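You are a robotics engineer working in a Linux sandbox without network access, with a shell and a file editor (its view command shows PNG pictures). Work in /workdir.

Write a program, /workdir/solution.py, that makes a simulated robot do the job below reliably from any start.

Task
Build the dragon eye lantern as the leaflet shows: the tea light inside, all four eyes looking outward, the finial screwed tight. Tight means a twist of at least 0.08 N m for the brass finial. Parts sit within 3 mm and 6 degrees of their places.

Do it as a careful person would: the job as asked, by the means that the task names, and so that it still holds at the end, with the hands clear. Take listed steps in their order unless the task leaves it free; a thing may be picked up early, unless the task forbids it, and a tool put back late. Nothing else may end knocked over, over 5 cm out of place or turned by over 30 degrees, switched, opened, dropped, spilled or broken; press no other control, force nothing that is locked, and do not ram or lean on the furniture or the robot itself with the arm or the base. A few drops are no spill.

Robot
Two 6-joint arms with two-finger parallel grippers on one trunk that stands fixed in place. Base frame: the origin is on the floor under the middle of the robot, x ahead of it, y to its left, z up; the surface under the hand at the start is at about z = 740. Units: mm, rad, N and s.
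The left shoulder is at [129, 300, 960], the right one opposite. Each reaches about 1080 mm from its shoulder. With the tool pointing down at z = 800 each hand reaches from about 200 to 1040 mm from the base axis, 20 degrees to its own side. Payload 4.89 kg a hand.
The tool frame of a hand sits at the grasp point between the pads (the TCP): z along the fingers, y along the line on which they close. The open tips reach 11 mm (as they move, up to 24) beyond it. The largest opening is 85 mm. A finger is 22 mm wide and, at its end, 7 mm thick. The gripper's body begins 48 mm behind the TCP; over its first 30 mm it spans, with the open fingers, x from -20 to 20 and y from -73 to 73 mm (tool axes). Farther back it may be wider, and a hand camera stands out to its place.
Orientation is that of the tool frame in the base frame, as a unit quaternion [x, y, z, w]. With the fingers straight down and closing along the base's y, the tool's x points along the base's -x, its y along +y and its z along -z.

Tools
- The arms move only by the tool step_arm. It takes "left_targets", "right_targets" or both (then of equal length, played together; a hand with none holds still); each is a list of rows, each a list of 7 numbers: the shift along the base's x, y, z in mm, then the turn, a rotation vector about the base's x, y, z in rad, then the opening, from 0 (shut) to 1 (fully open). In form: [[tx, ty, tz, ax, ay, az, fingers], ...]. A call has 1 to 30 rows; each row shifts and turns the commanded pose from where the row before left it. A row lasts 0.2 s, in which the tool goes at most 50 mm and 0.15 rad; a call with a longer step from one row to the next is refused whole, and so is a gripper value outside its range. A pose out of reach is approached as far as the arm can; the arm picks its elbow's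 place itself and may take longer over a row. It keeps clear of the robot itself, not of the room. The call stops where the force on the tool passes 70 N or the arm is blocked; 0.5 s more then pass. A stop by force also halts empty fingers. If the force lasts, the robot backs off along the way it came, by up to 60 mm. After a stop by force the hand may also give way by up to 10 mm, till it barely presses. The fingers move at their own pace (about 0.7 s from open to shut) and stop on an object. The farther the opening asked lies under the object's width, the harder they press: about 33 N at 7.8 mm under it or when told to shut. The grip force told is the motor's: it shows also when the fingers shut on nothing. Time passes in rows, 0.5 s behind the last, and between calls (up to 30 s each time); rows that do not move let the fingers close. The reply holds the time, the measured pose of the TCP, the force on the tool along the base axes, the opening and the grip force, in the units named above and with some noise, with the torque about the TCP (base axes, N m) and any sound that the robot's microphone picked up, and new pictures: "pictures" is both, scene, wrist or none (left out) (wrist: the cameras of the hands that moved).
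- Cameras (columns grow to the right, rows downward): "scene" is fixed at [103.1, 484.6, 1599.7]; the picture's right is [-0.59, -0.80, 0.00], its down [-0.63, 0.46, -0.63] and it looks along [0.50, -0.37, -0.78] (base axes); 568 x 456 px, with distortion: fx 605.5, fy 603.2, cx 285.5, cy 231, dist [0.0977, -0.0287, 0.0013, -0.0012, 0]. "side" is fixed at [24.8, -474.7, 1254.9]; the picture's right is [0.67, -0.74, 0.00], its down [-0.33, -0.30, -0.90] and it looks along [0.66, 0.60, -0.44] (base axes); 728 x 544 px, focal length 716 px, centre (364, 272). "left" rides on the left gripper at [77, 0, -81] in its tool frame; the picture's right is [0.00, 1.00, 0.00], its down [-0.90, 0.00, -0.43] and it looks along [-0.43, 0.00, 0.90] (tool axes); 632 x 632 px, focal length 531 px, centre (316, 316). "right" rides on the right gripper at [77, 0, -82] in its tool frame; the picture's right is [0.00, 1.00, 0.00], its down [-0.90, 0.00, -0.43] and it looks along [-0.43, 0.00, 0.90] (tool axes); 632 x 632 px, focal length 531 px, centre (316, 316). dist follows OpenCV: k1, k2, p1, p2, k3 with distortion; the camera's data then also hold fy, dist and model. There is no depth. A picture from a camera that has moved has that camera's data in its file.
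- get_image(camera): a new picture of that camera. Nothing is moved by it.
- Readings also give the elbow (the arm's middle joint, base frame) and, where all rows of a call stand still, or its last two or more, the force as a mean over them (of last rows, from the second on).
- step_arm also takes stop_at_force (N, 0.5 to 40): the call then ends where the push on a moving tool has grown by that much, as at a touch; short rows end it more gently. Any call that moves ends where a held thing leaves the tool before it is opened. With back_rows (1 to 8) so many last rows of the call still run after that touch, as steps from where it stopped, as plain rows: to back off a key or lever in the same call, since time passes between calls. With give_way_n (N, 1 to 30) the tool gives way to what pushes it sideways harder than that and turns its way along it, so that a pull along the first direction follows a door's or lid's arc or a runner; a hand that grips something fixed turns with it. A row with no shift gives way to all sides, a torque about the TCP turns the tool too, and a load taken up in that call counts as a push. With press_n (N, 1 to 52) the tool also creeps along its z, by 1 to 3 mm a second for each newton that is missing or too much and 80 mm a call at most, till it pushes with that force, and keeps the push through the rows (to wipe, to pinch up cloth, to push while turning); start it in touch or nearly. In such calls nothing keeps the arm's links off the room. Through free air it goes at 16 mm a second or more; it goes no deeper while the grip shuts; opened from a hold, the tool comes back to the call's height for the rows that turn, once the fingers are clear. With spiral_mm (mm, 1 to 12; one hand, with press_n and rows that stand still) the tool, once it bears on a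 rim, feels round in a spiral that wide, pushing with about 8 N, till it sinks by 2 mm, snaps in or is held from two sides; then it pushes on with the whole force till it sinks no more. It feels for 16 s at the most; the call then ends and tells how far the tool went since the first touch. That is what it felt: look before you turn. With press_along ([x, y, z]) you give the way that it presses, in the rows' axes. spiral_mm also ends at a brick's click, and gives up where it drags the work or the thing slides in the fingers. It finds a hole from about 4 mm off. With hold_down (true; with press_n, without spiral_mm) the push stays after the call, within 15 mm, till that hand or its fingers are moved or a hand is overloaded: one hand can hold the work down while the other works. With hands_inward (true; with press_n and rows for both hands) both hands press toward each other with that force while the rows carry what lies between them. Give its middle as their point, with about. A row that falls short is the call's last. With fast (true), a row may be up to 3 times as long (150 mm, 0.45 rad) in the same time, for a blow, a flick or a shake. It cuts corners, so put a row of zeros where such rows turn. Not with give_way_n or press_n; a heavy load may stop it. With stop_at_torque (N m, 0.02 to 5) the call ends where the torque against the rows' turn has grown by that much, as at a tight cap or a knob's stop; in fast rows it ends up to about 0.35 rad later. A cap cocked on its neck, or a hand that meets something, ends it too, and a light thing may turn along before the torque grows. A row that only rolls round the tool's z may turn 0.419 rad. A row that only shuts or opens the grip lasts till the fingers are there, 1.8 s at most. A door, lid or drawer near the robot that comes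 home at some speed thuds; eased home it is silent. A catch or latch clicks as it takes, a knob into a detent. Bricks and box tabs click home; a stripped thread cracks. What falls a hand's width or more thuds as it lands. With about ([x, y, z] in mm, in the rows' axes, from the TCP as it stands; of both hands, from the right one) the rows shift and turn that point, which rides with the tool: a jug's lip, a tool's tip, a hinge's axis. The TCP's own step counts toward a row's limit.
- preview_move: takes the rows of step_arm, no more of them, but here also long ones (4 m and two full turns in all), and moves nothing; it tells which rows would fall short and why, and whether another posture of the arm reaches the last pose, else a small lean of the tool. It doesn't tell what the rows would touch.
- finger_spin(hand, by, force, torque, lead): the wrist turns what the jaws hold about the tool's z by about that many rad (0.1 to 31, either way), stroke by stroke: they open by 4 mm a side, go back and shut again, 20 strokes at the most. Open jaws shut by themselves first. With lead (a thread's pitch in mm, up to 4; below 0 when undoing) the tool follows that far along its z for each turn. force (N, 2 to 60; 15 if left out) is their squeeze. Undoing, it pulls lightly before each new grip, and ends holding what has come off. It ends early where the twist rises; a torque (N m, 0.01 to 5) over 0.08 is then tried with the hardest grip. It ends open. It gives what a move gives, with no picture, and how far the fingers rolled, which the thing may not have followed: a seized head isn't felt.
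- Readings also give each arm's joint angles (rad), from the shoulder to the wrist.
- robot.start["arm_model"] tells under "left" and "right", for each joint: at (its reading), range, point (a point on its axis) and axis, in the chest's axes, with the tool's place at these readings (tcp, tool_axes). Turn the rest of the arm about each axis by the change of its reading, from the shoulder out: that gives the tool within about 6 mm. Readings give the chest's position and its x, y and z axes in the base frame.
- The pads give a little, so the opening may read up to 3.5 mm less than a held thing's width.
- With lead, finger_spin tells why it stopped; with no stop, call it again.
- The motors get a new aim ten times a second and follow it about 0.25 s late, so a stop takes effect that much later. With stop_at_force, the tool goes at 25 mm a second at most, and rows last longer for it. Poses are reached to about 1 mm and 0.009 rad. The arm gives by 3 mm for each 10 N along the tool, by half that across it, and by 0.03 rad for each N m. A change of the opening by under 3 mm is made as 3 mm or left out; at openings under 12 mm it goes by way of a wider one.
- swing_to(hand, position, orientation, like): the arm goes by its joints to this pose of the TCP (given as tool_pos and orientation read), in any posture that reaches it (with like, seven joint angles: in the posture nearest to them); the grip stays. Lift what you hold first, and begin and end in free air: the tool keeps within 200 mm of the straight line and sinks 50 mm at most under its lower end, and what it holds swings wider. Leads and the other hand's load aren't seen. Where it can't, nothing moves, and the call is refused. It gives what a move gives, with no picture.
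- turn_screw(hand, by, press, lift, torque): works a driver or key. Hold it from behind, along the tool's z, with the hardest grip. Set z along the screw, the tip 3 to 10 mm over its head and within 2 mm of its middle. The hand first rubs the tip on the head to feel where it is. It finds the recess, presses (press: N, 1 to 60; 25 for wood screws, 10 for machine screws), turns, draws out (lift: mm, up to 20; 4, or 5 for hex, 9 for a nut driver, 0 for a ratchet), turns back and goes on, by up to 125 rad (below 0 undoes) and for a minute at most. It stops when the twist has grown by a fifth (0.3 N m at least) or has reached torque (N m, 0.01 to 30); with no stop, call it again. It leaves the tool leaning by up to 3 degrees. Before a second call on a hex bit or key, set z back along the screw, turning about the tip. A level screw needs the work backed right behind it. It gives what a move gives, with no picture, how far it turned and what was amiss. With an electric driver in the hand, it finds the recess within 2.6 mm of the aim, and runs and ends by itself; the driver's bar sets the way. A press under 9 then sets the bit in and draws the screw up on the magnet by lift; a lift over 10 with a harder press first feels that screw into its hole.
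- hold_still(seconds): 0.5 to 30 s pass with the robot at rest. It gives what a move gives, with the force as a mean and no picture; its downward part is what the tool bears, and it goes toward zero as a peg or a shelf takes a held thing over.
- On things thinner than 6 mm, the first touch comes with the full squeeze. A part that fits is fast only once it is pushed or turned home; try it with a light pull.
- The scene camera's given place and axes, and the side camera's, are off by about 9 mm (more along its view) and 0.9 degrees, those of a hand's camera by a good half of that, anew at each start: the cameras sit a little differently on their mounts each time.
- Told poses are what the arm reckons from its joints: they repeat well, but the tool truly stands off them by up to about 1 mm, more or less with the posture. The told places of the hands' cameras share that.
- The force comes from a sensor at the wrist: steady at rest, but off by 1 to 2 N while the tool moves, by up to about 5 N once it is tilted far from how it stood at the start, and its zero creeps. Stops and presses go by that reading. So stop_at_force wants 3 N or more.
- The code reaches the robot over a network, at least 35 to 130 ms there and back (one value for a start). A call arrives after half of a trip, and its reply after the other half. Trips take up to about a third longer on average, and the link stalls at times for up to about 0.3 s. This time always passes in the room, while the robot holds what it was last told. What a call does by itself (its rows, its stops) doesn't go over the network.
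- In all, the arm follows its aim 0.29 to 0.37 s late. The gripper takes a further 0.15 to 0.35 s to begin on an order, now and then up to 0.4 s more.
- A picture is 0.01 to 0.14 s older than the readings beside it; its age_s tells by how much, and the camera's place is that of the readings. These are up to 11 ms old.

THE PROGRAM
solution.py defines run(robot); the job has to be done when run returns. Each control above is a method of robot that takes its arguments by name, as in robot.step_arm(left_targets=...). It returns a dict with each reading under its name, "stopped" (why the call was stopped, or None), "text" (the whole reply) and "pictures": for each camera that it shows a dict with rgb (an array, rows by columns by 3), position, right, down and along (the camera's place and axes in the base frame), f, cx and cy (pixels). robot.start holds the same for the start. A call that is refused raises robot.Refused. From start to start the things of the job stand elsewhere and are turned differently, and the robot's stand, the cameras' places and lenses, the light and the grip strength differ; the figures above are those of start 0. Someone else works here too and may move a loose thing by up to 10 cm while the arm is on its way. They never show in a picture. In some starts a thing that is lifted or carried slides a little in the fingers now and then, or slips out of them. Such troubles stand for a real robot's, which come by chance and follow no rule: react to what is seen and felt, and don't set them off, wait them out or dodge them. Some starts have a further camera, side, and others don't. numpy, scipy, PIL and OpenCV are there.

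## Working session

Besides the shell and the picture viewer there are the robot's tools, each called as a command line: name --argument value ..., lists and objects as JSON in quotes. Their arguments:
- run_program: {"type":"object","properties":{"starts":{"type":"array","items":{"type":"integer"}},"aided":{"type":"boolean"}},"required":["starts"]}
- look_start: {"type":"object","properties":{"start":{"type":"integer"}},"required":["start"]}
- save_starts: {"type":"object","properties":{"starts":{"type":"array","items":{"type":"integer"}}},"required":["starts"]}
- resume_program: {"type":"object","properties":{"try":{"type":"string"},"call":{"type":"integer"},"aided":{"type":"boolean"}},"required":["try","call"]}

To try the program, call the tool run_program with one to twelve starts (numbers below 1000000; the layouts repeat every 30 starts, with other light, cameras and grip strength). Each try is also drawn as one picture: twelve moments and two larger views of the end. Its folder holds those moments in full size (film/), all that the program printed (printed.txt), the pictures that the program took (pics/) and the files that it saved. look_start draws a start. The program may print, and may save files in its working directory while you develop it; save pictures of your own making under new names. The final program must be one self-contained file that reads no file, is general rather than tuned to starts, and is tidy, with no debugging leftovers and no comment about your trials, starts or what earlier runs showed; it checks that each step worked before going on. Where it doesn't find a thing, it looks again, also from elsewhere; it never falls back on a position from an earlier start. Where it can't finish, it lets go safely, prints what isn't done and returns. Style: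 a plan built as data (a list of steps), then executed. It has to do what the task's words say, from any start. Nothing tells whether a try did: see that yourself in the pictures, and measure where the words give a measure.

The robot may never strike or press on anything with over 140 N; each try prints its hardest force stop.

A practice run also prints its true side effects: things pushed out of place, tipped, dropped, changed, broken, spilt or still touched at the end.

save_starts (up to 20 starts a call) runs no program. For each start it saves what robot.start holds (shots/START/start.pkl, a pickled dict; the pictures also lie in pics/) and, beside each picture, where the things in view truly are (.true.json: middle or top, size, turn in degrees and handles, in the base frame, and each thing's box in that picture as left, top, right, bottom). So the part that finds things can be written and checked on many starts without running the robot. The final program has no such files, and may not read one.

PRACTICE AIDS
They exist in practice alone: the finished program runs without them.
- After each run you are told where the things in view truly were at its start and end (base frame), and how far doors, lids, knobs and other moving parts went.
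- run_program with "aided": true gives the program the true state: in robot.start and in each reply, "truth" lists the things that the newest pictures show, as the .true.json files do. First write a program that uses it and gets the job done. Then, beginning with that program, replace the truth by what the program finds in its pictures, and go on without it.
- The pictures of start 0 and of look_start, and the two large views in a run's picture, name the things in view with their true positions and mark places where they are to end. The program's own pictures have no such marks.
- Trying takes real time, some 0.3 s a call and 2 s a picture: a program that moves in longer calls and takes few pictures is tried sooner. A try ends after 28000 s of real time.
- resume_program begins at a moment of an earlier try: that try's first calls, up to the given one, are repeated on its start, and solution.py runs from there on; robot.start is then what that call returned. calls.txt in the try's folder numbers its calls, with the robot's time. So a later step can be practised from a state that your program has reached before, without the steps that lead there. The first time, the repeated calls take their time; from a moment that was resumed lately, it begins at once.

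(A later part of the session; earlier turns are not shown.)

```bash
cd /workdir && cat src/f_job.py
```

```text
# ---------------------------------------------------------------- the job


@dataclass
class Step:
    """Fits parts of one kind. Each meets the lantern at mouth above its seat, where the guides, if any, take it in.

    It is in when it meets force within play of its seat. peek is how far the hand stands aside to see past the part.
    """
    part: Kind
    seats: list
    mouth: float
    force: float
    play: float
    guide: Kind = None
    peek: float = 0.0
    screwed: bool = False


EAVES = FLOOR + POST_LENGTH
PLAN = [
    Step(LIGHT, [shift(z=FLOOR)], mouth=SILL - FLOOR, force=5, play=2),
    Step(POST, [turn @ shift(PITCH, PITCH, FLOOR) for turn in SQUARE], mouth=SILL - FLOOR, force=10, play=5),
    Step(PANE, [turn @ shift(0, -PITCH, SILL) for turn in SQUARE], mouth=EAVES - SILL, force=7, play=11, guide=POST),
    Step(ROOF, [shift(z=EAVES - SKIRT)], mouth=SKIRT, force=7, play=3, guide=POST, peek=34),
    Step(FINIAL, [shift(z=EAVES - SKIRT + NECK)], mouth=STUD - NECK, force=3, play=1.5, guide=ROOF, screwed=True),
]
RETURNS = [Step(POST, POST_SLOTS, mouth=SLOT_DEPTH, force=5, play=5), Step(PANE, PANE_SLOTS, mouth=SLOT_DEPTH, force=5, play=6)]
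TIGHT = 0.08
SCREWED_HOME = 2.2
PATIENCE = 8

OVERHEAD = TABLE + EAVES + 16
PARKED = pointing_down((350, -480, 1100), 0)
STATIONS = [pointing_down((x, y, 1080), 0) for x, y in ((450, 400), (680, 400), (680, 130), (640, -110), (450, -130), (450, 130))]
VANTAGES = [(0, 0), (1.2, 0.44), (-1.2, 0.44), (1.2, 0), (-1.2, 0), (0, 0.44), (-0.6, -0.2), (0.6, -0.2), (0, -0.4), (-1.0, -0.4)]
DITHERS = [(0, 0), (0, 0), (0.8, 0.8), (-0.8, -0.8), (0.8, -0.8), (-0.8, 0.8)]


def off_table(tool, width):
    """A grip's pose, drawn back so far that the shut fingers clear the table."""
    sunk = TABLE + 0.8 - lowest(hand_shape(round(width), fingers_only=True), tool)
    return tool @ shift(z=-max(sunk, 0) / max(-tool[2, 2], 0.3))


def cheapest(options):
    return min(options, key=lambda option: option[0], default=(np.inf,))


class Builder:
    def __init__(self, robot):
        self.hand, self.bench = Hand(robot, "left"), Bench()
        self.leaflet, self.base = self.bench.add(LEAFLET), self.bench.add(BASE)
        for kind in PANE_HOLDER, POST_HOLDER, ROOF, LIGHT, FINIAL:
            self.bench.add(kind)
        self.load = self.held = self.width = None
        self.oriented, self.twist = False, None

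    # ------------------------------------------------------------ moving

    def holding(self):
        return self.load is not None and max(self.width - 3.5, 2) < self.hand.opening < self.width + 3 and self.hand.pinch > 2

    def check(self, stopped):
        if self.load and not self.holding():
            raise Trouble(f"the {self.load.kind.name} slipped out of the fingers")
        if stopped:
            raise Trouble(f"the arm stopped: {stopped}")

    def go(self, *targets, pace=40.0):
        self.check(self.hand.move(*targets, pace=pace))

    def lower(self, target):
        """Goes down among the things, and stops at a touch."""
        self.go(at_height(target, self.hand.aim[2, 3]), pace=10)
        self.check(self.hand.feel([(target, 4)], 6))

    def overhead(self, tool, extra=0.0):
        """The pose, raised till hand and load clear the tallest loose thing."""
        bottom = lowest(hand_shape(0), tool)
        if self.load:
            bottom = min(bottom, lowest(self.load.shape, tool @ self.held))
        return shift(z=max(OVERHEAD + extra - bottom, 0)) @ tool

    def room(self, tool):
        return self.bench.room(self.hand, tool, FULL_OPENING, self.load, self.held)

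    def travel(self, target):
        """Goes up, across and down; where a straight crossing is not clear, higher or nearer to the robot."""
        enough = min(8, self.room(self.overhead(self.hand.aim)) - 2, max(self.room(self.overhead(target)) - 2, 0))
        for extra, back in itertools.product((0, 30, 60, 110), (0, 130)):
            route = [self.overhead(pose, extra) for pose in (self.hand.aim, target)]
            if back:
                route[1:1] = [shift(x=-np.clip(pose[0, 3] - 480, 0, back)) @ pose for pose in route]
            if all(self.room(pose) > enough for a, b in zip(route, route[1:]) for pose in self.hand.path(a, b, 30)[1:-1]):
                return self.go(*route, target)
        raise Trouble("there is no free way for the arm")

    # ------------------------------------------------------------ looking

    def look(self):
        view = self.hand.look()
        if self.load:
            self.load.pose = view.tool @ self.held
        return view

    def look_from(self, poses, count):
        """Views from the first of the poses that the hand can take."""
        views = []
        for pose in map(self.overhead, poses):
            if len(views) < count and self.hand.reaches(pose) and self.room(pose) > 8:
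                self.travel(pose)
                views.append(self.look())
        if not views:
            raise Trouble("the camera cannot be brought into place")
        return views

    def look_round(self, point, distance, count):
        return self.look_from([self.hand.aimed_at(point, yaw, distance + 60 * lean, lean) for yaw, lean in VANTAGES], count)

    def survey(self):
        return self.look_from([shift(x=-back) @ station for back in (0, 60) for station in STATIONS], len(STATIONS))

    def get_bearings(self):
        """Finds everything, and learns at the base how the camera sits on the hand."""
        views = self.survey()
        self.base.lost = True
        for thing in self.leaflet, self.base:
            score, pose = self.bench.candidates(thing, views, PLACES)[0]
            thing.pose, thing.lost = pose, score < 0.6
        if self.base.lost:
            raise Trouble("the base is not in sight")
        close = self.look_round(apply(self.base.pose, (0, 0, 25)), 245, 5)
        self.base.pose = fit_edges(close, self.base.shape, self.base.pose, (8, 8, 0.4, 0, 0, 0.08), reaches=FAR, calibrate=True).pose
        if len(close) < 3 or fit_edges(close, self.base.shape, self.base.pose, LEVEL).edges < 0.72:
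            self.hand.mount_error = np.eye(4)
            raise Trouble("the views of the base do not agree")
        self.bench.note_wall(views)
        self.leaflet.lost = True
        for thing in self.bench.things:
            if thing.lost:
                self.bench.spot(thing, views, PLACES)
        if self.leaflet.lost:
            self.bench.things.remove(self.leaflet)
        self.bench.note_clutter(views)
        self.oriented = True

    def find(self, thing):
        """Looks for a lost thing, first about its last place and then all over the table."""
        def is_near(point):
            views = self.look_round(np.r_[point[:2], TABLE + 20], 350, 3)
            places = grid((-98, 0, 98), (-98, 0, 98), (0,)) + point * (1, 1, 0)
            berths = [(host, seat) for host, step in self.berths(thing.kind) for seat in self.bench.vacant(host, step.seats)]
            if self.bench.spot_seated(thing, views, berths, bar - 0.15) or self.bench.spot(thing, views, places, bar, tumbled):
                self.bench.note_clutter(views)
            return not thing.lost

        thing.host = thing.seat = None
        tumbled, bar = bool(thing.kind.grips), 1.45 - 0.06 * thing.vain_searches
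        if is_near(thing.middle):
            return
        tried = []
        for score, pose in self.bench.candidates(thing, self.survey(), PLACES, tumbled):
            point = apply(pose, thing.shape.middle)
            if score > 0.3 and all(np.linalg.norm(point - other) > 60 for other in tried):
                if is_near(point):
                    return
                tried.append(point)
        thing.vain_searches += 1
        raise Trouble(f"the {thing.kind.name} is nowhere to be seen")

    def sight(self, view, *things):
        """Corrects the places of the things that a view shows; one that should show and does not is lost."""
        for thing in things:
            fit = self.bench.fit(thing, [view])
            if fit.seen and not fit.good or thing.astray:
                thing.lost = True
                raise Trouble(f"the {thing.kind.name} is not where it should be")

    def sight_load(self, view):
        """Measures how the part sits in the fingers, where it may have slid or swung."""
        part, others = self.load, self.bench.others(self.load)
        pads = view.tool @ shift(z=tip_reach(self.width) - 8)
        slides = sorted(np.arange(-3, 22, 1.5), key=abs)
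        rolls = (0, 0.07, -0.07) if part.kind is ROOF else (0,)

        def moved(slide, swing=0.0, roll=0.0):
            return shift(z=-slide) @ pads @ pitch(swing) @ spin(roll) @ inverse(pads) @ view.tool @ self.held

        def foot_swing(slide):
            offset = view.foot_offset(moved(slide), others) if part.kind is PANE else 0
            return offset * (inverse(pads) @ part.pose)[0, 0] / np.linalg.norm((part.pose - pads)[:3, 3])

        likely = sorted(((slide, foot_swing(slide)) for slide in slides), key=lambda guess: abs(guess[1]))
        for guesses in likely, [(slide, swing) for swing in (0, 0.05, -0.05, 0.1, -0.1, 0.2, -0.2) for slide in slides]:
            starts = [moved(*guess, roll) for roll in rolls for guess in guesses]
            fit = best_fit([view], part.shape, starts, (0.8, 0.5, 4, 0.008, 0.012, max(*rolls, 0.006)), others, pads, enough=0.85)
            if fit.good and fit.telling > 0.45:
                break
        if not fit.good:
            raise Trouble(f"the {part.kind.name} does not sit right in the fingers")
        part.pose, self.held = fit.pose, inverse(view.tool) @ fit.pose

    # ------------------------------------------------------------ choosing

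    def best_pick(self, part, pose, grip):
        """The cost, the like and the opening with which a part at this pose is best taken in this grip."""
        options = []
        for like, margin in itertools.product(part.kind.likes, (8, 4)):
            tool, opening = pose @ like @ grip.tool, min(grip.width + 2 * margin, FULL_OPENING)
            drawn_back = np.linalg.norm((off_table(tool, grip.width) - tool)[:3, 3])
            if drawn_back < 14:
                strain = self.bench.strain(self.hand, off_table(tool, grip.width), opening, part)
                options.append((strain + 12 / margin + drawn_back / 5, like, opening))
        return cheapest(options)

    def best_put(self, part, held, width, goals):
        """The cost, the goal's index, the like and the height above the goal at which a held part is best let go."""
        options = []
        for (index, goal), like in itertools.product(enumerate(goals), part.kind.likes):
            for lift in (0, 3, 30, 38) if part.kind is PANE else (0, 3):
                tool = shift(z=lift) @ goal @ like @ inverse(held)
                if lowest(hand_shape(round(width)), tool) > TABLE + 0.3:
                    strain = self.bench.strain(self.hand, tool, width + 8, part)
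                    if np.isfinite(strain):
                        options.append((strain + min(lift, 5), index, like, lift))
                        break
        return cheapest(options)

    def best_grip(self, part, pose, goals, fitting):
        """The cost and the grip with which a part is best brought from a pose to one of the goals."""
        best = np.inf, None
        for grip in sorted(part.kind.grips, key=lambda grip: grip.cost):
            if (grip.fits or not fitting) and grip.cost + 3 < best[0]:
                cost = grip.cost + self.best_pick(part, pose, grip)[0]
                if cost < best[0]:
                    cost += self.best_put(part, inverse(grip.tool), grip.width, goals)[0]
                    best = cheapest([best, (cost, grip)])
        return best

    def berths(self, kind):
        """The things that have seats for a kind of part, each with the step that puts it there."""
        holders = [(thing, step) for thing in self.bench.things for step in RETURNS if thing.kind.carries is step.part is kind]
        return [(self.base, step) for step in PLAN if step.part is kind] + holders

    # ------------------------------------------------------------ handling

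    def pick(self, part, grip):
        _, like, opening = self.best_pick(part, part.pose, grip)

        def tool():
            return off_table(part.pose @ like @ grip.tool, grip.width)

        def above():
            top = apply(part.pose, part.shape.points)[:, 2].max()
            return shift(z=top + 10 - lowest(hand_shape(round(opening)), tool())) @ tool()

        watched = [part.host, part] if part.host else [part]
        self.hand.grip = opening
        self.travel(self.overhead(above()))
        self.sight(self.look(), *watched)
        if self.hand.aim[2, 3] > above()[2, 3] + 25:
            self.lower(above())
            self.sight(self.look(), *watched)
        self.lower(tool())
        self.go(tool())
        self.hand.set_grip(grip.width - part.kind.squeeze)
        astray = (inverse(self.hand.pose) @ tool())[:3, 3] * (1, 0, 1)
        self.load, self.width, self.held = part, grip.width, shift(*astray) @ inverse(tool()) @ part.pose @ like
        part.host = part.seat = None
        self.check(None)
        self.go(shift(z=20) @ self.hand.aim, pace=5)
        self.go(self.overhead(self.hand.aim))
        view = self.look()
        self.sight_load(view)
        if part.kind is PANE and view.eye_votes(part.pose @ spin(np.pi)) > view.eye_votes(part.pose):
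            self.held = self.held @ spin(np.pi)

    def put(self, host, step):
        """Lowers the load into a vacant seat of the host, and tells which."""
        part, seats = self.load, self.bench.vacant(host, step.seats)
        cost, *choice = self.best_put(part, self.held, self.width, [host.pose @ seat for seat in seats])
        if np.isinf(cost):
            raise Trouble(f"the {part.kind.name} cannot be fitted as it is held")
        index, like, lift = choice
        seat = seats[index]
        guides = [thing for thing in self.bench.riders(host)
                  if thing.kind is step.guide and np.linalg.norm((thing.seat - seat)[:2, 3]) < 65]
        lift = step.mouth - 3.5 if step.screwed else lift

        def tool(height, dither=(0, 0)):
            """The guides may lean, so that the way in lies beside the seat."""
            leans = [apply(g.pose - host.pose @ g.seat, g.shape.high * Z) * (1, 1, 0) for g in guides]
            aside = (np.mean(leans, 0) if leans else 0) + np.r_[dither, 0]
            return shift(*aside * np.clip(height / step.mouth, 0.5, 1) + height * Z) @ host.pose @ seat @ like @ inverse(self.held)

        def is_in():
            return -5 < self.hand.pose[2, 3] - tool(lift)[2, 3] < step.play

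        def take_aim():
            view = self.look()
            self.sight_load(view)
            self.sight(view, host)
            for guide in guides:
                self.bench.fit(guide, [view])

        for attempt, dither in enumerate(DITHERS):
            self.travel(self.overhead(tool(step.mouth + 18)) @ shift(x=-step.peek))
            take_aim()
            self.lower(tool(step.mouth + 9))
            take_aim()
            entry = tool(step.mouth + 3, dither)
            self.check(self.hand.home_in(entry, (self.held @ inverse(like))[:3, 3]))
            way = [(max(step.mouth - 5, lift), 1.2), (min(max(step.mouth - 5, lift), lift + 4), 8), (lift - (lift < 1) * (5 + step.force / 2), 1.2)]
            if step.screwed:
                way = [(-3, 1.0)]
            legs = [(tool(height, dither) @ inverse(entry) @ self.hand.aim, pace) for height, pace in way]
            self.hand.feel(legs, step.force + attempt)
            self.check(None)
            if not is_in():
                self.sight_load(self.look())
            if is_in():
                return seat
            self.go(shift(z=step.mouth + 10 + tool(0)[2, 3] - self.hand.aim[2, 3]) @ self.hand.aim, pace=8)
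        raise Trouble(f"the {part.kind.name} does not go in")

    def release(self):
        part, self.load, self.held = self.load, None, None
        self.hand.set_grip(self.width + 8)
        self.go(shift(z=30) @ self.hand.aim, pace=8)
        self.go(self.overhead(shift(z=10) @ self.hand.aim))
        return part

    def set_down(self, goals):
        """Sets the load on the table at one of these poses."""
        part = self.load
        cost, *choice = self.best_put(part, self.held, self.width, goals)
        if np.isinf(cost):
            raise Trouble(f"there is no place to set the {part.kind.name} down")
        index, like, _ = choice
        goal = goals[index] @ like
        self.travel(self.overhead(goal @ inverse(self.held)))
        self.lower(shift(z=15) @ goal @ inverse(self.held))
        self.hand.feel([(shift(z=-6) @ goal @ inverse(self.held), 1.5)], 4)
        self.check(None)
        part.pose = goal
        self.release()

    def stage(self, part, goals):
        """Moves a part to a pose from which it can be fitted, or else to a more upright one; tells whether there is a way."""
        poses = [shift(*spot) @ rest for rest in part.kind.rests(part.kind.tilts) for spot in self.bench.free_spots(part)]
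        ready = (pose for pose in poses if np.isfinite(self.best_grip(part, pose, goals, True)[0]))
        for pose in itertools.chain(ready, (pose for pose in poses if lean_of(pose) < lean_of(part.pose) - 0.4)):
            cost, grip = self.best_grip(part, part.pose, [pose], False)
            if np.isfinite(cost):
                self.pick(part, grip)
                self.set_down([pose])
                return True
        return False

    def on_stud(self, rise):
        """The tool's pose for holding the finial at this height above its seat, with the wrist free to turn clockwise."""
        tool = pointing_down(apply(self.bench.first(ROOF).pose, (0, 0, NECK + rise + FINIAL.grips[0].tool[2, 3])), 0)
        return tool @ spin(-1 - self.hand.roll(tool))

    def finial_rise(self):
        """Looks down between the open fingers to see how far the finial stands above its seat."""
        finial = self.bench.first(FINIAL)
        self.hand.grip = FINIAL.grips[0].width + 12
        self.go(at_height(self.hand.aim, self.on_stud(26)[2, 3]))
        self.sight(self.look(), self.base, self.bench.first(ROOF), finial)
        return finial.off_seat[2]

    def tighten(self):
        """Turns the finial on slowly, to well over the twist that is asked for; tells the greatest twist felt."""
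        hand = self.hand
        self.go(self.on_stud(0), pace=3)
        hand.set_grip(0)
        hand.feel([(shift(z=-3) @ hand.aim, 1)], 15)
        zero, twists = hand.twist(0), [0.0]
        while len(twists) < 40 and twists[-1] < 2.1 * TIGHT:
            twists.append(hand.twist(0.022) - zero)
        hand.twist(-0.05)
        hand.feel([(shift(z=3) @ hand.aim, 1)], 15)
        hand.set_grip(FINIAL.grips[0].width + 12)
        return max(twists)

    def screw_down(self):
        """Spins the finial down its stud till it bears on the roof, and tightens it."""
        self.travel(self.on_stud(26))
        bears = False
        for _ in range(8):
            rise = self.finial_rise()
            if bears and rise < SCREWED_HOME:
                break
            self.go(self.on_stud(max(rise, 0)), pace=3)
            bears = self.hand.spin_on(12, 0.07)
        else:
            raise Trouble("the finial does not screw down")
        twist = self.tighten()
        if self.finial_rise() > SCREWED_HOME or twist < 1.4 * TIGHT:
            raise Trouble("the finial does not get tight")
        self.twist = twist
        self.go(shift(z=100) @ self.hand.aim)

    def seat_load(self, host, step):
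        seat = self.put(host, step)
        part = self.release()
        part.pose, part.host, part.seat = host.pose @ seat, host, seat
        if not step.screwed:
            self.hand.set_grip(FULL_OPENING)
            view = self.look()
            self.sight(view, host, part)
            for other in self.bench.riders(host):
                if other.kind is step.guide:
                    self.bench.fit(other, [view])

    def advance(self, step):
        """Makes one move towards the end of a step."""
        seats = self.bench.vacant(self.base, step.seats)
        if self.load and self.load.kind is not step.part:
            return self.put_away()
        if not seats:
            return self.screw_down()
        if self.load:
            return self.seat_load(self.base, step)
        goals = [self.base.pose @ seat for seat in seats]
        loose = [thing for thing in self.bench.things if thing.kind is step.part and thing.host is not self.base]
        for part in sorted(loose, key=lambda thing: (thing.host is not None, thing.middle[0])):
            cost, grip = self.best_grip(part, part.pose, goals, True)
            if np.isfinite(cost):
                return self.pick(part, grip)
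            if self.stage(part, goals):
                return None
        raise Trouble(f"the {step.part.name} cannot be taken where it lies")

    def put_away(self):
        """Puts the load into its holder or on the table."""
        for host, step in self.berths(self.load.kind)[1:] if self.load else ():
            with contextlib.suppress(Trouble):
                return self.seat_load(host, step)
        if self.load:
            self.check(None)
            self.set_down([shift(*spot) @ rest for spot in self.bench.free_spots(self.load) for rest in self.load.kind.rests(UPRIGHT)])

    def recover(self):
        """After trouble: a part that slipped is lost, and the hand goes up."""
        if self.load and not self.holding():
            self.load.pose, self.load.lost = self.hand.pose @ self.held, True
            self.load = self.held = None
            self.hand.set_grip(self.width + 8)
        self.hand.move(self.overhead(self.hand.aim), pace=10)
        if not any(thing.lost for thing in self.bench.things):
            self.put_away()

    def give_up(self):
        """Lets go of the load in a proper place or, failing that, on whatever lies below."""
        for action in self.recover, self.put_away:
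            with contextlib.suppress(Trouble):
                action()
        if self.load:
            self.hand.feel([(at_height(self.hand.aim, TABLE), 4)], 4)
            with contextlib.suppress(Trouble):
                self.release()

    def open_steps(self):
        return [step for step in PLAN if self.bench.vacant(self.base, step.seats) or step.screwed and not self.twist]

    def build(self):
        setbacks = collections.Counter()
        while max(setbacks.values(), default=0) < PATIENCE:
            try:
                if setbacks:
                    self.recover()
                if not self.oriented:
                    self.get_bearings()
                for thing in self.bench.things:
                    if thing.lost:
                        self.find(thing)
                while self.open_steps():
                    self.advance(self.open_steps()[0])
                return print(f"The lantern is built; the finial took a twist of {self.twist:.2f} N m.")
            except Trouble as trouble:
                print(f"Trouble: {trouble}.")
                setbacks[len(self.bench.riders(self.base))] += 1
        self.give_up()
        print("Not done:", ", ".join(step.part.name for step in self.open_steps()))


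def run(robot):
    Hand(robot, "right").move(PARKED)
    Builder(robot).build()
```

```bash
cd /workdir && cat dev_hooks.py build.sh x_drop.py t_find.py off.py rep.sh lg.sh ed.py; ls runs | tail -30; du -sh runs; df -h . | tail -1
```

```text
# ---- development hooks
import pickle,time as _time,traceback
np.set_printoptions(precision=2,suppress=True,linewidth=200)
_n=[0];_calls=[0];_B=[None];_log=open('log.txt','w')
def log(*a): print(*a,file=_log,flush=True)
def pp(T): return f'{T[:3,3]} rot {np.degrees(turn_of(T))}'
def _state(b):
    th=b.bench.things
    return dict(things=[(t.kind.name,t.pose.copy(),th.index(t.host) if t.host else None,t.seat,t.lost) for t in th],load=th.index(b.load) if b.load else None,held=b.held,width=b.width,err=b.hand.mount_error,grey=b.hand.grey,mount=b.hand.mount,aim=b.hand.aim,grip=b.hand.grip,clutter=b.bench.clutter.copy(),calls=_calls[0],wall=b.bench.wall)
class _Robot:
    def __init__(s,r): s._r=r;s.start=r.start;s.Refused=r.Refused
    def __getattr__(s,k):
        def f(**a):
            _calls[0]+=1;return getattr(s._r,k)(**a)
        return f
def _dev_look(self):
    rep=self.robot.get_image(camera=self.side);pic=rep['pictures'][self.side]
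    v=View(self,pic);d=dict(pic);d['png']=cv2.imencode('.png',np.asarray(d.pop('rgb')))[1]
    d.update(w=self.opening,side=self.side,mount=self.mount,err=self.mount_error,grey=self.grey,truth=rep.get('truth'),state=_state(_B[0]))
    v.n=_n[0];pickle.dump(d,open(f'v_{_n[0]:03d}_.pkl','wb'));_n[0]+=1
    log(f'  look {v.n} call {_calls[0]} t={self.reply.get("time")} at {pp(v.tool@DOWN)}')
    return v
Hand.look=_dev_look
def _wrap(cls,name,before=None,after=None):
    f=getattr(cls,name)
    def g(s,*a,**k):
        x=before(s,*a,**k) if before else None
        r=f(s,*a,**k)
        if after: after(s,r,x,*a,**k)
        return r
    setattr(cls,name,g)
def _fs(f): return f'n{f.samples} e{f.edges:.2f} t{f.telling:.2f} c{f.colours:.2f}'+('' if f.good else ' BAD' if f.seen else ' unseen')
_last=[None];_bf=best_fit
def best_fit(*a,**k):
    _last[0]=_bf(*a,**k);return _last[0]
def _d(a,b):
    s=step_between(a,b);return f'{s[:3]} {np.degrees(s[3:])}'
def st(h,tag=''):
    r=h.reply
    log(f"  {tag} call {_calls[0]} t={r.get('time')} p={h.pose[:3,3]} F={h.force} M={h.moment} w={h.opening} gf={r.get(h.side+'_gripper_force')} stop={r['stopped'] and r['stopped'].split('; the comm')[0].replace('stopped in ','').replace('(left hand)','').replace('the force on the tool changed by as much as was asked','touch')}",[l for l in r['text'].split('\n') if not l.startswith(('left','right','chest','time','stopped','stops'))])
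_wrap(Bench,'fit',lambda s,t,v:t.host.pose@t.seat if t.host else t.pose.copy(),lambda s,r,x,t,v:log(f'    fit {t.kind.name} {_fs(r)} {_d(x,r.pose)}'))
_wrap(Bench,'candidates',None,lambda s,r,x,t,*a,**k:log(f'    candidates {t.kind.name}',[f'{c:.2f} {p[:3,3].round()} {np.degrees(lean_of(p)):.0f}' for c,p in r[:4]]))
_wrap(Bench,'spot',None,lambda s,r,x,t,*a,**k:log(f'    spot {t.kind.name} {r} {_fs(_last[0]) if _last[0] else None} {pp(t.pose)}'))
_wrap(Builder,'sight_load',lambda s,v:v.tool@s.held,lambda s,r,x,v:log(f'    load {_fs(_last[0])} {_d(x,s.load.pose)} held {pp(s.held@DOWN)}'))
_wrap(Hand,'feel',lambda s,legs,f:legs[-1][0][2,3],lambda s,r,x,legs,f:st(s,f'feel {f}N to {x:.1f}') if r or legs[0][1]<4 else None)
_wrap(Hand,'set_grip',None,lambda s,r,x,w:st(s,f'grip {w}'))
_wrap(Hand,'move',None,lambda s,r,x,*t,**k:st(s,f'MOVE off {_d(t[-1],s.pose)}') if r or np.abs(step_between(t[-1],s.pose)[:3]).max()>2 else None)
_wrap(Builder,'pick',lambda s,p,g:log(f'PICK {p.kind.name} {pp(p.pose)} grip {pp(g.tool@DOWN)}'))
_wrap(Builder,'put',lambda s,*a:log('PUT'))
_wrap(Hand,'spin_on',None,lambda s,r,x,*a:st(s,'spin'))
_wrap(Hand,'twist',None,lambda s,r,x,a:print(f' tw {r:.3f}@{np.degrees(yaw_of(s.pose@DOWN)):.1f}',end='',file=_log))
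_wrap(Bench,'spot_seated',None,lambda s,r,x,t,*a:log(f'    seated {t.kind.name} {r} {t.host and t.host.kind.name}'))
_wrap(Builder,'set_down',lambda s,*a:log('SET DOWN'))
_wrap(Builder,'find',lambda s,t:log('FIND',t.kind.name))
_wrap(Builder,'get_bearings',None,lambda s,r,x:log('mount',pp(s.hand.mount_error),'wall',s.bench.wall))
_wrap(Hand,'home_in',None,lambda s,r,x,t,p:log(f'    home {apply(s.pose,p)-apply(t,p)} {_d(t,s.pose)}'))
def _mark(s,*a):
    log(f'== call {_calls[0]} t={s.hand.reply.get("time")} cpu={_time.process_time():.0f}');pickle.dump(_state(s),open(f's_{_calls[0]:04d}.pkl','wb'))
_wrap(Builder,'advance',_mark)
Trouble.__init__=lambda s,m:(Exception.__init__(s,m),log('TROUBLE',m,_fs(_last[0]) if _last[0] else ''))[0]
def restore(robot,path):
    S=pickle.load(open(path,'rb'));b=Builder.__new__(Builder);b.robot=_Robot(robot);_B[0]=b;_calls[0]=S['calls']
    h=b.hand=Hand.__new__(Hand);h.robot,h.side,h.sign=b.robot,'left',1;h.pose=S['aim'];h.reply={};h.shoulder=np.array([60.,420,960])
    h.mount,h.mount_error,h.grey,h.aim,h.grip,h.settled=S['mount'],S['err'],S['grey'],S['aim'],S['grip'],3
    b.oriented=True;b.twist=None;b.bench=Bench();K={k.name:k for k in globals().values() if isinstance(k,Kind)}
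    th=b.bench.things=[Thing(K[n],p,None,seat) for n,p,_,seat,_ in S['things']]
    for t,(n,p,host,seat,lost) in zip(th,S['things']):
        t.host=None if host is None else th[host];t.lost=lost
        for step in PLAN+RETURNS:
            for s in step.seats:
                if seat is not None and t.kind is step.part and np.allclose(s,seat): t.seat=s
    b.bench.clutter=S['clutter'];b.bench.wall=S.get('wall',665);b.base=[t for t in th if t.kind is BASE][0];b.leaflet=th[0]
    b.load=None if S['load'] is None else th[S['load']];b.held,b.width=S['held'],S['width']
    h.play([STILL]);return b
def run(robot):
    robot=_Robot(robot);Hand(robot,'right').move(PARKED);b=_B[0]=Builder(robot)
    try: b.build()
    except Exception: print(traceback.format_exc()[-200:]);log(traceback.format_exc())
    judge(robot)
def judge(robot):
    T=[]
    for cam in ('scene','side','left'):
        try: T+=robot.get_image(camera=cam).get('truth') or []
        except robot.Refused: pass
    T={(t['name'],*t['centre']):t for t in T}.values();B=[t for t in T if t['name']=='lantern base']
    if not B: return
    B=frame([*B[0]['centre'][:2],740],[0,0,np.radians(B[0]['yaw'])]);out=[]
    for name,k in (('electric tea light',0),('grooved post',1),('eye pane',2),('lantern roof',3),('brass finial',4)):
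        for t in T:
            if t['name']==name:
                P=frame(t['centre'],[0,0,np.radians(t['yaw'])]);mid=PLAN[k].part.shape.middle
                d,a=min((np.linalg.norm(apply(B@s,mid)-P[:3,3]),np.degrees(wrap(yaw_of(inverse(B@s)@P),[1e-6,QUARTER,2*np.pi,QUARTER,1e-6][k]))) for s in PLAN[k].seats)
                out.append(f"{name[-5:].strip()} {d:.1f}/{a:.0f}/{t['tilt']}")
    log('JUDGE',', '.join(out),f'cpu={_time.process_time():.0f}')
#!/bin/bash
cd /workdir && cat src/[a-z]_*.py dev_hooks.py "$@" > solution.py && python -c "import ast;ast.parse(open('solution.py').read())"

# dev-only: lets parts fall at random moments of the carry
_rng=[None];_todo={}
_put=Builder.put
def _put_drop(s,host,step):
    if _rng[0] is None:
        _rng[0]=np.random.default_rng(int(abs(s.base.pose[0,3]*7+s.base.pose[1,3]*13)//20)+DROP_SEED)
        for k,n in ((LIGHT,1),(POST,4),(PANE,4),(ROOF,1),(FINIAL,1)): _todo[k]=int(_rng[0].integers(n)) if _rng[0].random()<DROP_P else -1
    k=s.load.kind;_todo[k]-=1
    if _todo[k]==-1:
        f=_rng[0].random();f=max(0,2*f-1)**2*DROP_FAR
        goal=s.hand.aim.copy();goal[:2,3]+=f*(host.pose[:2,3]-goal[:2,3])
        s.travel(goal);g=s.hand.grip
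        log(f'DROP {k.name} at {f:.2f} {pp(s.hand.pose@s.held)}');print(f'(test drop of the {k.name})')
        s.hand.set_grip(min(s.width+10,85));s.hand.play([STILL]*3);s.hand.set_grip(g);s.hand.play([STILL]*3)
        s.check('drop')
    return _put(s,host,step)
Builder.put=_put_drop
DROP_SEED=1;DROP_P=0.7;DROP_FAR=0.6
# dev-only: replays the first three views of each FIND
exec(open('off.py').read())
import re,multiprocessing as mp
last=[None];_bf=best_fit
def best_fit(*a,**k):
    last[0]=_bf(*a,**k);return last[0]
def episodes(pat):
    out=[]
    for R in sorted(glob.glob('/workdir/runs/'+pat)):
        L=open(R+'/log.txt').read().split('\n');kind=None;ns=[];cnt={}
        for l in L:
            if l.startswith('FIND'): kind=l[5:];ns=[]
            m=re.match(r'\s+look (\d+)',l)
            if m and kind: ns.append(int(m[1]))
            if kind and l.strip().startswith('seated'):
                cnt[kind]=cnt.get(kind,0)+1
                if cnt[kind]<=MAXN.get(kind,NMAX) or 'True' in l: out.append((R,kind,ns[-3:]))
                ns=[]
    return out
MAXN={'finial':2};NMAX=1
def setup(R,kind,ns):
    v0=load(R,ns[0]);vs=[load(R,n,v0.hand) for n in ns];b=builder_of(v0)
    [b.bench.move(t,at_height(t.pose,TABLE)) for t in b.bench.things if t.kind.carries]
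    th=[t for t in b.bench.things if t.lost and t.kind.name==kind][0]
    T={tuple(t['centre']):t for v in vs for t in v.d['truth'] if NAMES.get(t['name']) is th.kind}.values()
    T=[t for t in T if all(np.linalg.norm(t['centre']-o.middle)>9 for o in b.bench.others() if o.kind is th.kind)]
    return b,th,vs,T
def job(a):
    b,th,vs,T=setup(*a);t0=time.time();point=vs[0].pose[:3,3]+350*vs[0].pose[:3,2]
    places=grid((-98,0,98),(-98,0,98),(0,))+point*(1,1,0)
    berths=[(h,s) for h,st in b.berths(th.kind) for s in b.bench.vacant(h,st.seats)]
    r='seated' if b.bench.spot_seated(th,vs,berths,1.3) else 'spot' if b.bench.spot(th,vs,places,1.45,bool(th.kind.grips)) else 'NONE'
    f=fit_edges(vs,th.shape,th.pose,np.multiply(LOOSE,.3),b.bench.others(th),(1.5,))
    return f"{a[0][-11:]} {a[1]} {a[2]} {r} m{f.merit:.2f} n{f.samples} e{f.edges:.2f} f{f.flanks:.2f} c{f.colours:.2f} tilt {np.degrees(lean_of(th.pose)):.0f} | true "+' '.join(f"{t['centre']} tilt {t['tilt']} d={np.linalg.norm(t['centre']-th.middle):.1f}" for t in T)+f' {time.time()-t0:.0f}s'
if __name__=='__main__':
    E=[e for p in sys.argv[1].split(',') for e in episodes(p) if len(sys.argv)<3 or e[1].split()[-1] in sys.argv[2]]
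    with mp.Pool(2) as P:
        for r in P.imap(job,E): print(r,flush=True)
# dev-only: load the sources and saved views offline
import pickle,glob,sys,time
for f in sorted(glob.glob('/workdir/src/[a-z]_*.py')): exec(open(f).read())
from mont import mont
np.set_printoptions(precision=2,suppress=True,linewidth=200)
def pp(T): return f'{T[:3,3]} rot {np.degrees(turn_of(T))}'
class FakeHand: pass
def load(run,n,hand=None):
    f=glob.glob(f'/workdir/runs/{run:03d}_*/v_{n:03d}_*')[0] if isinstance(run,int) else glob.glob(f'{run}/v_{n:03d}_*')[0]
    d=pickle.load(open(f,'rb'))
    if 'png' in d: d['rgb']=cv2.imdecode(d['png'],1)
    h=hand
    if h is None: h=FakeHand();h.mount=d['mount'];h.mount_error=d['err']
    if not hasattr(h,'grey'):
        if 'grey' in d: h.grey=d['grey']
        else:
            h.opening=85;h.grey=View(h,pickle.load(open('/workdir/shots/%s/start.pkl'%f.split('start')[1].split('/')[0],'rb'))['pictures']['left']).table_grey()
    h.opening=d['w'];v=View(h,d);v.d=d;v.name=f.split('/')[-1];return v
def overlay(v,items,k=2,crop=None,others=()):
    im=cv2.resize((255*(v.image[...,::-1]/255)**.7).astype(np.uint8),None,fx=k,fy=k,interpolation=cv2.INTER_CUBIC)
    for sh,T in items:
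        pts,px,n=v.edge_samples(sh,T,others)
        if not len(pts): continue
        off,c=v.find_edges(px,n,1.5)
        for a,o,cc in zip(px,off,c): cv2.circle(im,tuple(np.round(((a+.5)*k-.5)*8).astype(int)),8,(0,255,0) if abs(o)<.8 and cc>6 else (0,0,255),-1,cv2.LINE_AA,3)
    cv2.putText(im,v.name,(5,15),0,0.5,(0,0,255),1)
    return im if crop is None else im[crop[1]*k:crop[3]*k,crop[0]*k:crop[2]*k]
NAMES={'lantern base':BASE,'electric tea light':LIGHT,'grooved post':POST,'eye pane':PANE,'lantern roof':ROOF,'brass finial':FINIAL,'post holder':POST_HOLDER,'pane holder':PANE_HOLDER,'leaflet':LEAFLET}
def true_pose(t):
    p=frame([*t['centre'][:2],t['foot_top_z'][0]],[0,0,np.radians(t['yaw'])])
    return p@shift(y=-93) if t['name']=='leaflet' else p
def survey(run,calibrated=True):
    h=FakeHand();v=load(run,11);h.mount=v.hand.mount;h.mount_error=v.hand.mount_error if calibrated else np.eye(4)
    vs=[load(run,n,h) for n in range(12)];T={}
    for v in vs:
        for t in v.d['truth']:
            if t['name'] in NAMES: T[t['name'],round(t['centre'][0]/5)]=Thing(NAMES[t['name']],true_pose(t))
    return vs,list(T.values())
RUNS=sorted(glob.glob('/workdir/runs/009_*')+glob.glob('/workdir/runs/010_*'))
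def classmap(v):
    pal=np.array([[128,128,128],[40,40,40],[20,60,120],[90,170,230],[0,200,0],[0,220,255],[255,255,255]]);c=v.colours
    n=c.sum(0);im=np.tensordot(c.astype(float),pal,(0,0))/np.maximum(n,1)[...,None];im[n==0]=(255,0,255);return im.astype(np.uint8)
KINDS={k.name:k for k in list(globals().values()) if isinstance(k,Kind)}
def things_of(v):
    S=v.d['state'];th=[Thing(KINDS[n],p,None,seat) for n,p,_,seat,_ in S['things']]
    for t,(n,p,host,seat,lost) in zip(th,S['things']): t.host=None if host is None else th[host];t.lost=lost
    if S['load'] is not None: th[S['load']].pose=v.tool@S['held']
    return th
def show(run,ns,out='v/a.png',cols=2,k=1,crop=None):
    ims=[]
    for n in ns:
        v=load(run,n);th=[t for t in things_of(v) if not t.lost]
        im=cv2.resize((255*(v.image[...,::-1]/255)**.7).astype(np.uint8),None,fx=k,fy=k,interpolation=cv2.INTER_CUBIC)
        for t in th:
            pts,px,nr=v.edge_samples(t.shape,t.pose,[o for o in th if o is not t])
            if not len(pts): continue
            off,c=v.find_edges(px,nr,1.5)
            for a,o,cc in zip(px,off,c): cv2.circle(im,tuple(np.round(((a+.5)*k-.5)*8).astype(int)),5,(0,255,0) if abs(o)<.8 and cc>6 else (0,0,255),-1,cv2.LINE_AA,3)
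        if crop is not None: im=im[crop[1]*k:crop[3]*k,crop[0]*k:crop[2]*k].copy()
        cv2.putText(im,v.name,(5,15),0,0.5,(0,0,255),1);ims.append(im)
    cv2.imwrite(out,mont(ims,cols))
def builder_of(v):
    S=v.d['state'];b=Builder.__new__(Builder);b.bench=Bench();b.bench.things=th=things_of(v);b.bench.clutter=S['clutter'].copy();b.bench.wall=S.get('wall',665)
    h=b.hand=Hand.__new__(Hand);h.side,h.sign,h.shoulder='left',1,np.array([60.,420,960]);h.mount,h.mount_error,h.grey,h.aim,h.grip=S['mount'],S['err'],S['grey'],S['aim'],S['grip']
    for t in th:
        for step in PLAN+RETURNS:
            for s in step.seats:
                if t.seat is not None and t.kind is step.part and np.allclose(s,t.seat): t.seat=s
    b.load=None if S['load'] is None else th[S['load']];b.held,b.width=S['held'],S['width'];b.base=[t for t in th if t.kind is BASE][0]
    return b
#!/bin/bash
for d in /workdir/runs/$1_*; do echo "== $(basename $d) $(grep -c 'feel .*touch' $d/log.txt) touches, $(grep -c PUT $d/log.txt) puts"; grep -E "TROUBLE|JUDGE|Error|DROP" $d/log.txt | sed 's/<run_path>.Trouble: //; s/stopped in //; s/(left hand)//; s/; the commanded pose is now the measured one//' | cut -c1-200 | uniq -c | head -${2:-6}; done
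#!/bin/bash
# lg.sh run_dir from_call to_call : compact log
awk -v a=$2 -v b=$3 '{if (match($0,/call [0-9]+/)) c=substr($0,RSTART+5,RLENGTH-5)+0; if (c>=a && c<=b) print}' /workdir/runs/$1/log.txt | grep -v unseen | sed 's/ t=[0-9.]*//; s/ \[\]$//; s/  */ /g; s/\[ /[/g; s/ \]/]/g; s/<run_path>.Trouble: //' | cut -c1-${4:-170}
def sub(f,a,b,n=1):
    f='/workdir/'+f;s=open(f).read();assert s.count(a)>=1,(f,a);assert n==0 or s.count(a)==1,('many',a);open(f,'w').write(s.replace(a,b))
029_start16
030_start12
030_start19
030_start20
030_start21
030_start22
030_start23
030_start24
030_start25
030_start26
030_start27
030_start28
030_start29
031_start32
031_start33
031_start34
031_start35
031_start36
031_start37
031_start38
031_start39
032_start37
033_start40
033_start41
033_start42
033_start43
033_start44
033_start45
033_start46
033_start47
6.5G	runs
/dev/vda        252G  8.2G   73G  11% /
```

View /workdir/start0/pics/000_scene.png

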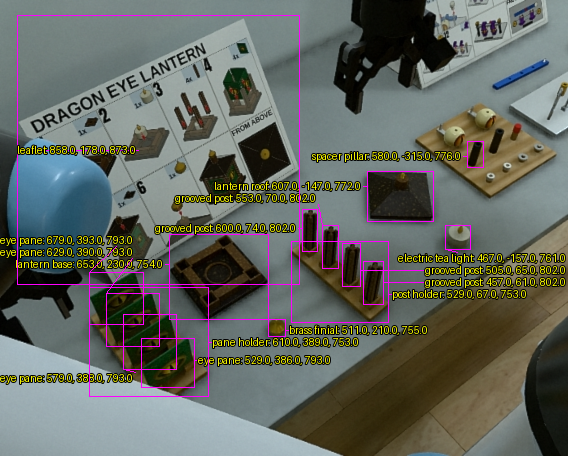

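```bash
cd /workdir && ./rep.sh 033 12; ls runs/033_start45 | head -20; ls shots | head -50
```

```text
== 033_start40 0 touches, 0 puts
      1 DROP tea light at 0.00 [441.57  83.41 868.93] rot [  0.01  -0.19 -39.77]
      1 TROUBLE the tea light slipped out of the fingers n143 e0.80 t0.78 c0.70
      1 TROUBLE the camera cannot be brought into place n176 e0.23 t0.24 c0.67 BAD
      1 TROUBLE the camera cannot be brought into place n84 e0.26 t0.26 c0.82 BAD
      1 TROUBLE the camera cannot be brought into place n175 e0.24 t0.23 c0.66 BAD
      1 TROUBLE the camera cannot be brought into place n40 e0.48 t0.48 c0.87
      1 TROUBLE the tea light is not where it should be n164 e0.32 t0.33 c0.78 BAD
      1 TROUBLE the tea light is nowhere to be seen n60 e0.39 t0.43 c0.93 BAD
      1 TROUBLE the camera cannot be brought into place n74 e0.50 t0.52 c0.97
      1 JUDGE light 898.2/0/0, post 122.0/-42/0, post 90.6/-39/0, post 78.3/-39/0, post 94.1/-39/0, pane 220.4/62/3, pane 192.0/62/3, pane 173.1/62/3, pane 167.9/62/3, roof 286.0/-8/0, inial 360.8/0/0 cpu=345
== 033_start41 0 touches, 0 puts
      1 DROP tea light at 0.48 [580.78  53.91 868.29] rot [ -0.     0.13 -13.33]
      1 TROUBLE the tea light slipped out of the fingers n142 e0.91 t0.91 c0.77
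      1 TROUBLE the camera cannot be brought into place n242 e0.40 t0.38 c0.80 BAD
      1 TROUBLE the arm stopped: a pose is out of reach n59 e0.31 t0.33 c0.98 BAD
      1 TROUBLE the camera cannot be brought into place n67 e0.33 t0.37 c0.94 BAD
      1 TROUBLE the camera cannot be brought into place n299 e0.34 t0.37 c0.82 BAD
      1 TROUBLE the arm stopped: a pose is out of reach n189 e0.32 t0.30 c0.70 BAD
      1 TROUBLE the tea light is nowhere to be seen n130 e0.27 t0.29 c0.72 BAD
      1 TROUBLE the tea light is nowhere to be seen n61 e0.39 t0.37 c0.86 BAD
      1 JUDGE light 227.8/-0/0, post 148.7/35/0, post 146.7/35/0, post 160.6/35/0, post 185.5/35/0, pane 202.7/54/3, pane 176.0/54/3, pane 161.0/54/3, pane 160.9/54/3, roof 364.8/-31/0, inial 225.6/-0/0 cpu=5
== 033_start42 15 touches, 11 puts
      1 DROP roof at 0.00 [ 619.36 -170.27  868.05] rot [ 0.06 -0.14 -0.21]
      1 TROUBLE the roof slipped out of the fingers n525 e0.74 t0.76 c0.99
      1 JUDGE light 0.5/-0/0, post 0.8/0/0, post 0.7/0/0, post 0.8/0/0, post 0.7/0/0, pane 1.9/0/0, pane 1.0/-1/0, pane 1.9/-1/0, pane 1.9/-1/0, roof 0.5/-1/0, inial 1.0/-0/0 cpu=144
== 033_start43 12 touches, 11 puts
      1 DROP pane at 0.00 [562.33 352.76 869.93] rot [   1.98   -2.45 -100.99]
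      1 TROUBLE the pane slipped out of the fingers n136 e0.85 t0.72 c0.73
      1 JUDGE light 1.5/0/0, post 0.3/0/0, post 1.2/-1/0, post 0.3/-1/0, post 0.3/-1/0, pane 2.3/-1/0, pane 2.0/0/0, pane 2.3/0/0, pane 0.9/0/0, roof 1.1/0/0, inial 1.4/0/0 cpu=144
== 033_start44 11 touches, 13 puts
      1 DROP tea light at 0.25 [539.3  224.76 869.04] rot [  0.03  -0.09 -13.67]
      1 TROUBLE the tea light slipped out of the fingers n165 e0.80 t0.78 c0.49
      1 DROP post at 0.40 [606.58 122.74 868.44] rot [-0.4   0.   -6.22]
      1 TROUBLE the post slipped out of the fingers n238 e0.94 t0.87 c0.99
      1 TROUBLE the post slipped out of the fingers n172 e0.84 t0.79 c0.97
      1 TROUBLE the post does not go in n243 e0.58 t0.42 c0.96
      1 TROUBLE the post does not sit right in the fingers n339 e0.45 t0.35 c0.50 BAD
      1 DROP pane at 0.00 [478.71 400.07 867.73] rot [  2.65  -1.73 -65.02]
      1 TROUBLE the pane slipped out of the fingers n164 e0.84 t0.86 c0.91
      1 DROP finial at 0.00 [461.77 299.01 867.68] rot [-0.22  0.02 32.41]
      1 TROUBLE the finial slipped out of the fingers n103 e0.95 t0.93 c0.82
      1 TROUBLE the finial slipped out of the fingers n122 e0.89 t0.90 c0.93
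== 033_start45 1 touches, 1 puts
      1 DROP tea light at 0.00 [ 470.61 -159.22  868.72] rot [ -0.15   0.04 -37.92]
      1 TROUBLE the tea light slipped out of the fingers n143 e0.77 t0.75 c0.91
      1 DROP post at 0.01 [457.79 -74.76 868.41] rot [-0.3   0.11 20.16]
      1 TROUBLE the post slipped out of the fingers n237 e0.92 t0.84 c0.99
      1 TROUBLE the post is nowhere to be seen n471 e0.35 t0.44 c0.93 BAD
      1 TROUBLE the post slipped out of the fingers n489 e0.62 t0.51 c0.65
      1 TROUBLE the post slipped out of the fingers n583 e0.63 t0.56 c0.54
      1 TROUBLE the post slipped out of the fingers n572 e0.56 t0.51 c0.40
      1 TROUBLE the post slipped out of the fingers n578 e0.68 t0.59 c0.54
      1 TROUBLE the post slipped out of the fingers n583 e0.63 t0.51 c0.32
      1 TROUBLE the post is not where it should be n175 e0.38 t0.39 c0.98 BAD
      1 JUDGE light 0.5/-0/0, post 172.3/41/10, post 139.4/41/0, post 105.7/41/0, post 75.3/41/0, pane 172.1/122/3, pane 183.6/122/3, pane 207.7/122/3, pane 239.2/122/3, roof 326.6/25/0 cpu=729
== 033_start46 12 touches, 11 puts
      1 DROP tea light at 0.00 [401.23  38.55 869.06] rot [ -0.25  -0.15 -29.32]
      1 TROUBLE the tea light slipped out of the fingers n154 e0.83 t0.83 c0.67
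      1 DROP post at 0.00 [571.43 -12.51 868.9 ] rot [ 0.1   0.06 20.94]
      1 TROUBLE the post slipped out of the fingers n282 e0.80 t0.73 c1.00
      1 TROUBLE the post is nowhere to be seen n972 e0.24 t0.21 c0.99 BAD
      1 TROUBLE the post is nowhere to be seen n844 e0.21 t0.26 c0.98 BAD
      1 DROP pane at 0.33 [530.91 292.6  868.02] rot [   2.34   -3.01 -105.35]
      1 TROUBLE the pane slipped out of the fingers n146 e0.80 t0.71 c0.79
      1 TROUBLE the pane is not where it should be n136 e0.86 t0.73 c0.89
      1 DROP roof at 0.05 [ 518.02 -163.02  868.18] rot [ -0.15   0.04 -79.5 ]
      1 TROUBLE the roof slipped out of the fingers n504 e0.83 t0.83 c0.98
      1 DROP finial at 0.36 [485.24 125.62 867.32] rot [ 0.13  0.13 36.25]
== 033_start47 14 touches, 12 puts
      1 DROP tea light at 0.00 [ 637.11 -107.79  870.2 ] rot [ 0.13  0.01 59.08]
      1 TROUBLE the tea light slipped out of the fingers n144 e0.95 t0.94 c0.93
      1 TROUBLE the tea light is not where it should be n163 e0.07 t0.07 c0.00 BAD
      1 DROP post at 0.08 [524.94  -5.6  868.4 ] rot [0.32 0.34 0.77]
      1 TROUBLE the post slipped out of the fingers n255 e0.90 t0.85 c1.00
      1 TROUBLE the post is not where it should be n175 e0.26 t0.26 c0.86 BAD
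      1 DROP pane at 0.00 [669.58 383.19 870.03] rot [  2.37  -1.62 -63.93]
      1 TROUBLE the pane slipped out of the fingers n172 e0.83 t0.67 c0.79
      1 DROP roof at 0.03 [ 633.98 -217.81  867.99] rot [  0.02   0.01 -23.26]
      1 TROUBLE the roof slipped out of the fingers n512 e0.77 t0.77 c0.98
      1 DROP finial at 0.18 [737.89 310.91 868.84] rot [  0.11   0.11 -20.98]
      1 TROUBLE the finial slipped out of the fingers n112 e0.86 t0.84 c0.77
calls.txt
film
film.png
log.txt
pics
printed.txt
s_0023.pkl
s_0035.pkl
s_0048.pkl
s_0060.pkl
s_0075.pkl
s_0084.pkl
s_0148.pkl
s_0184.pkl
s_0220.pkl
s_0264.pkl
s_0294.pkl
s_0338.pkl
solution.py
v_000_.pkl
0
1
10
11
12
13
14
15
16
17
18
19
2
20
21
22
23
24
25
26
27
28
29
3
4
5
6
7
8
9
```

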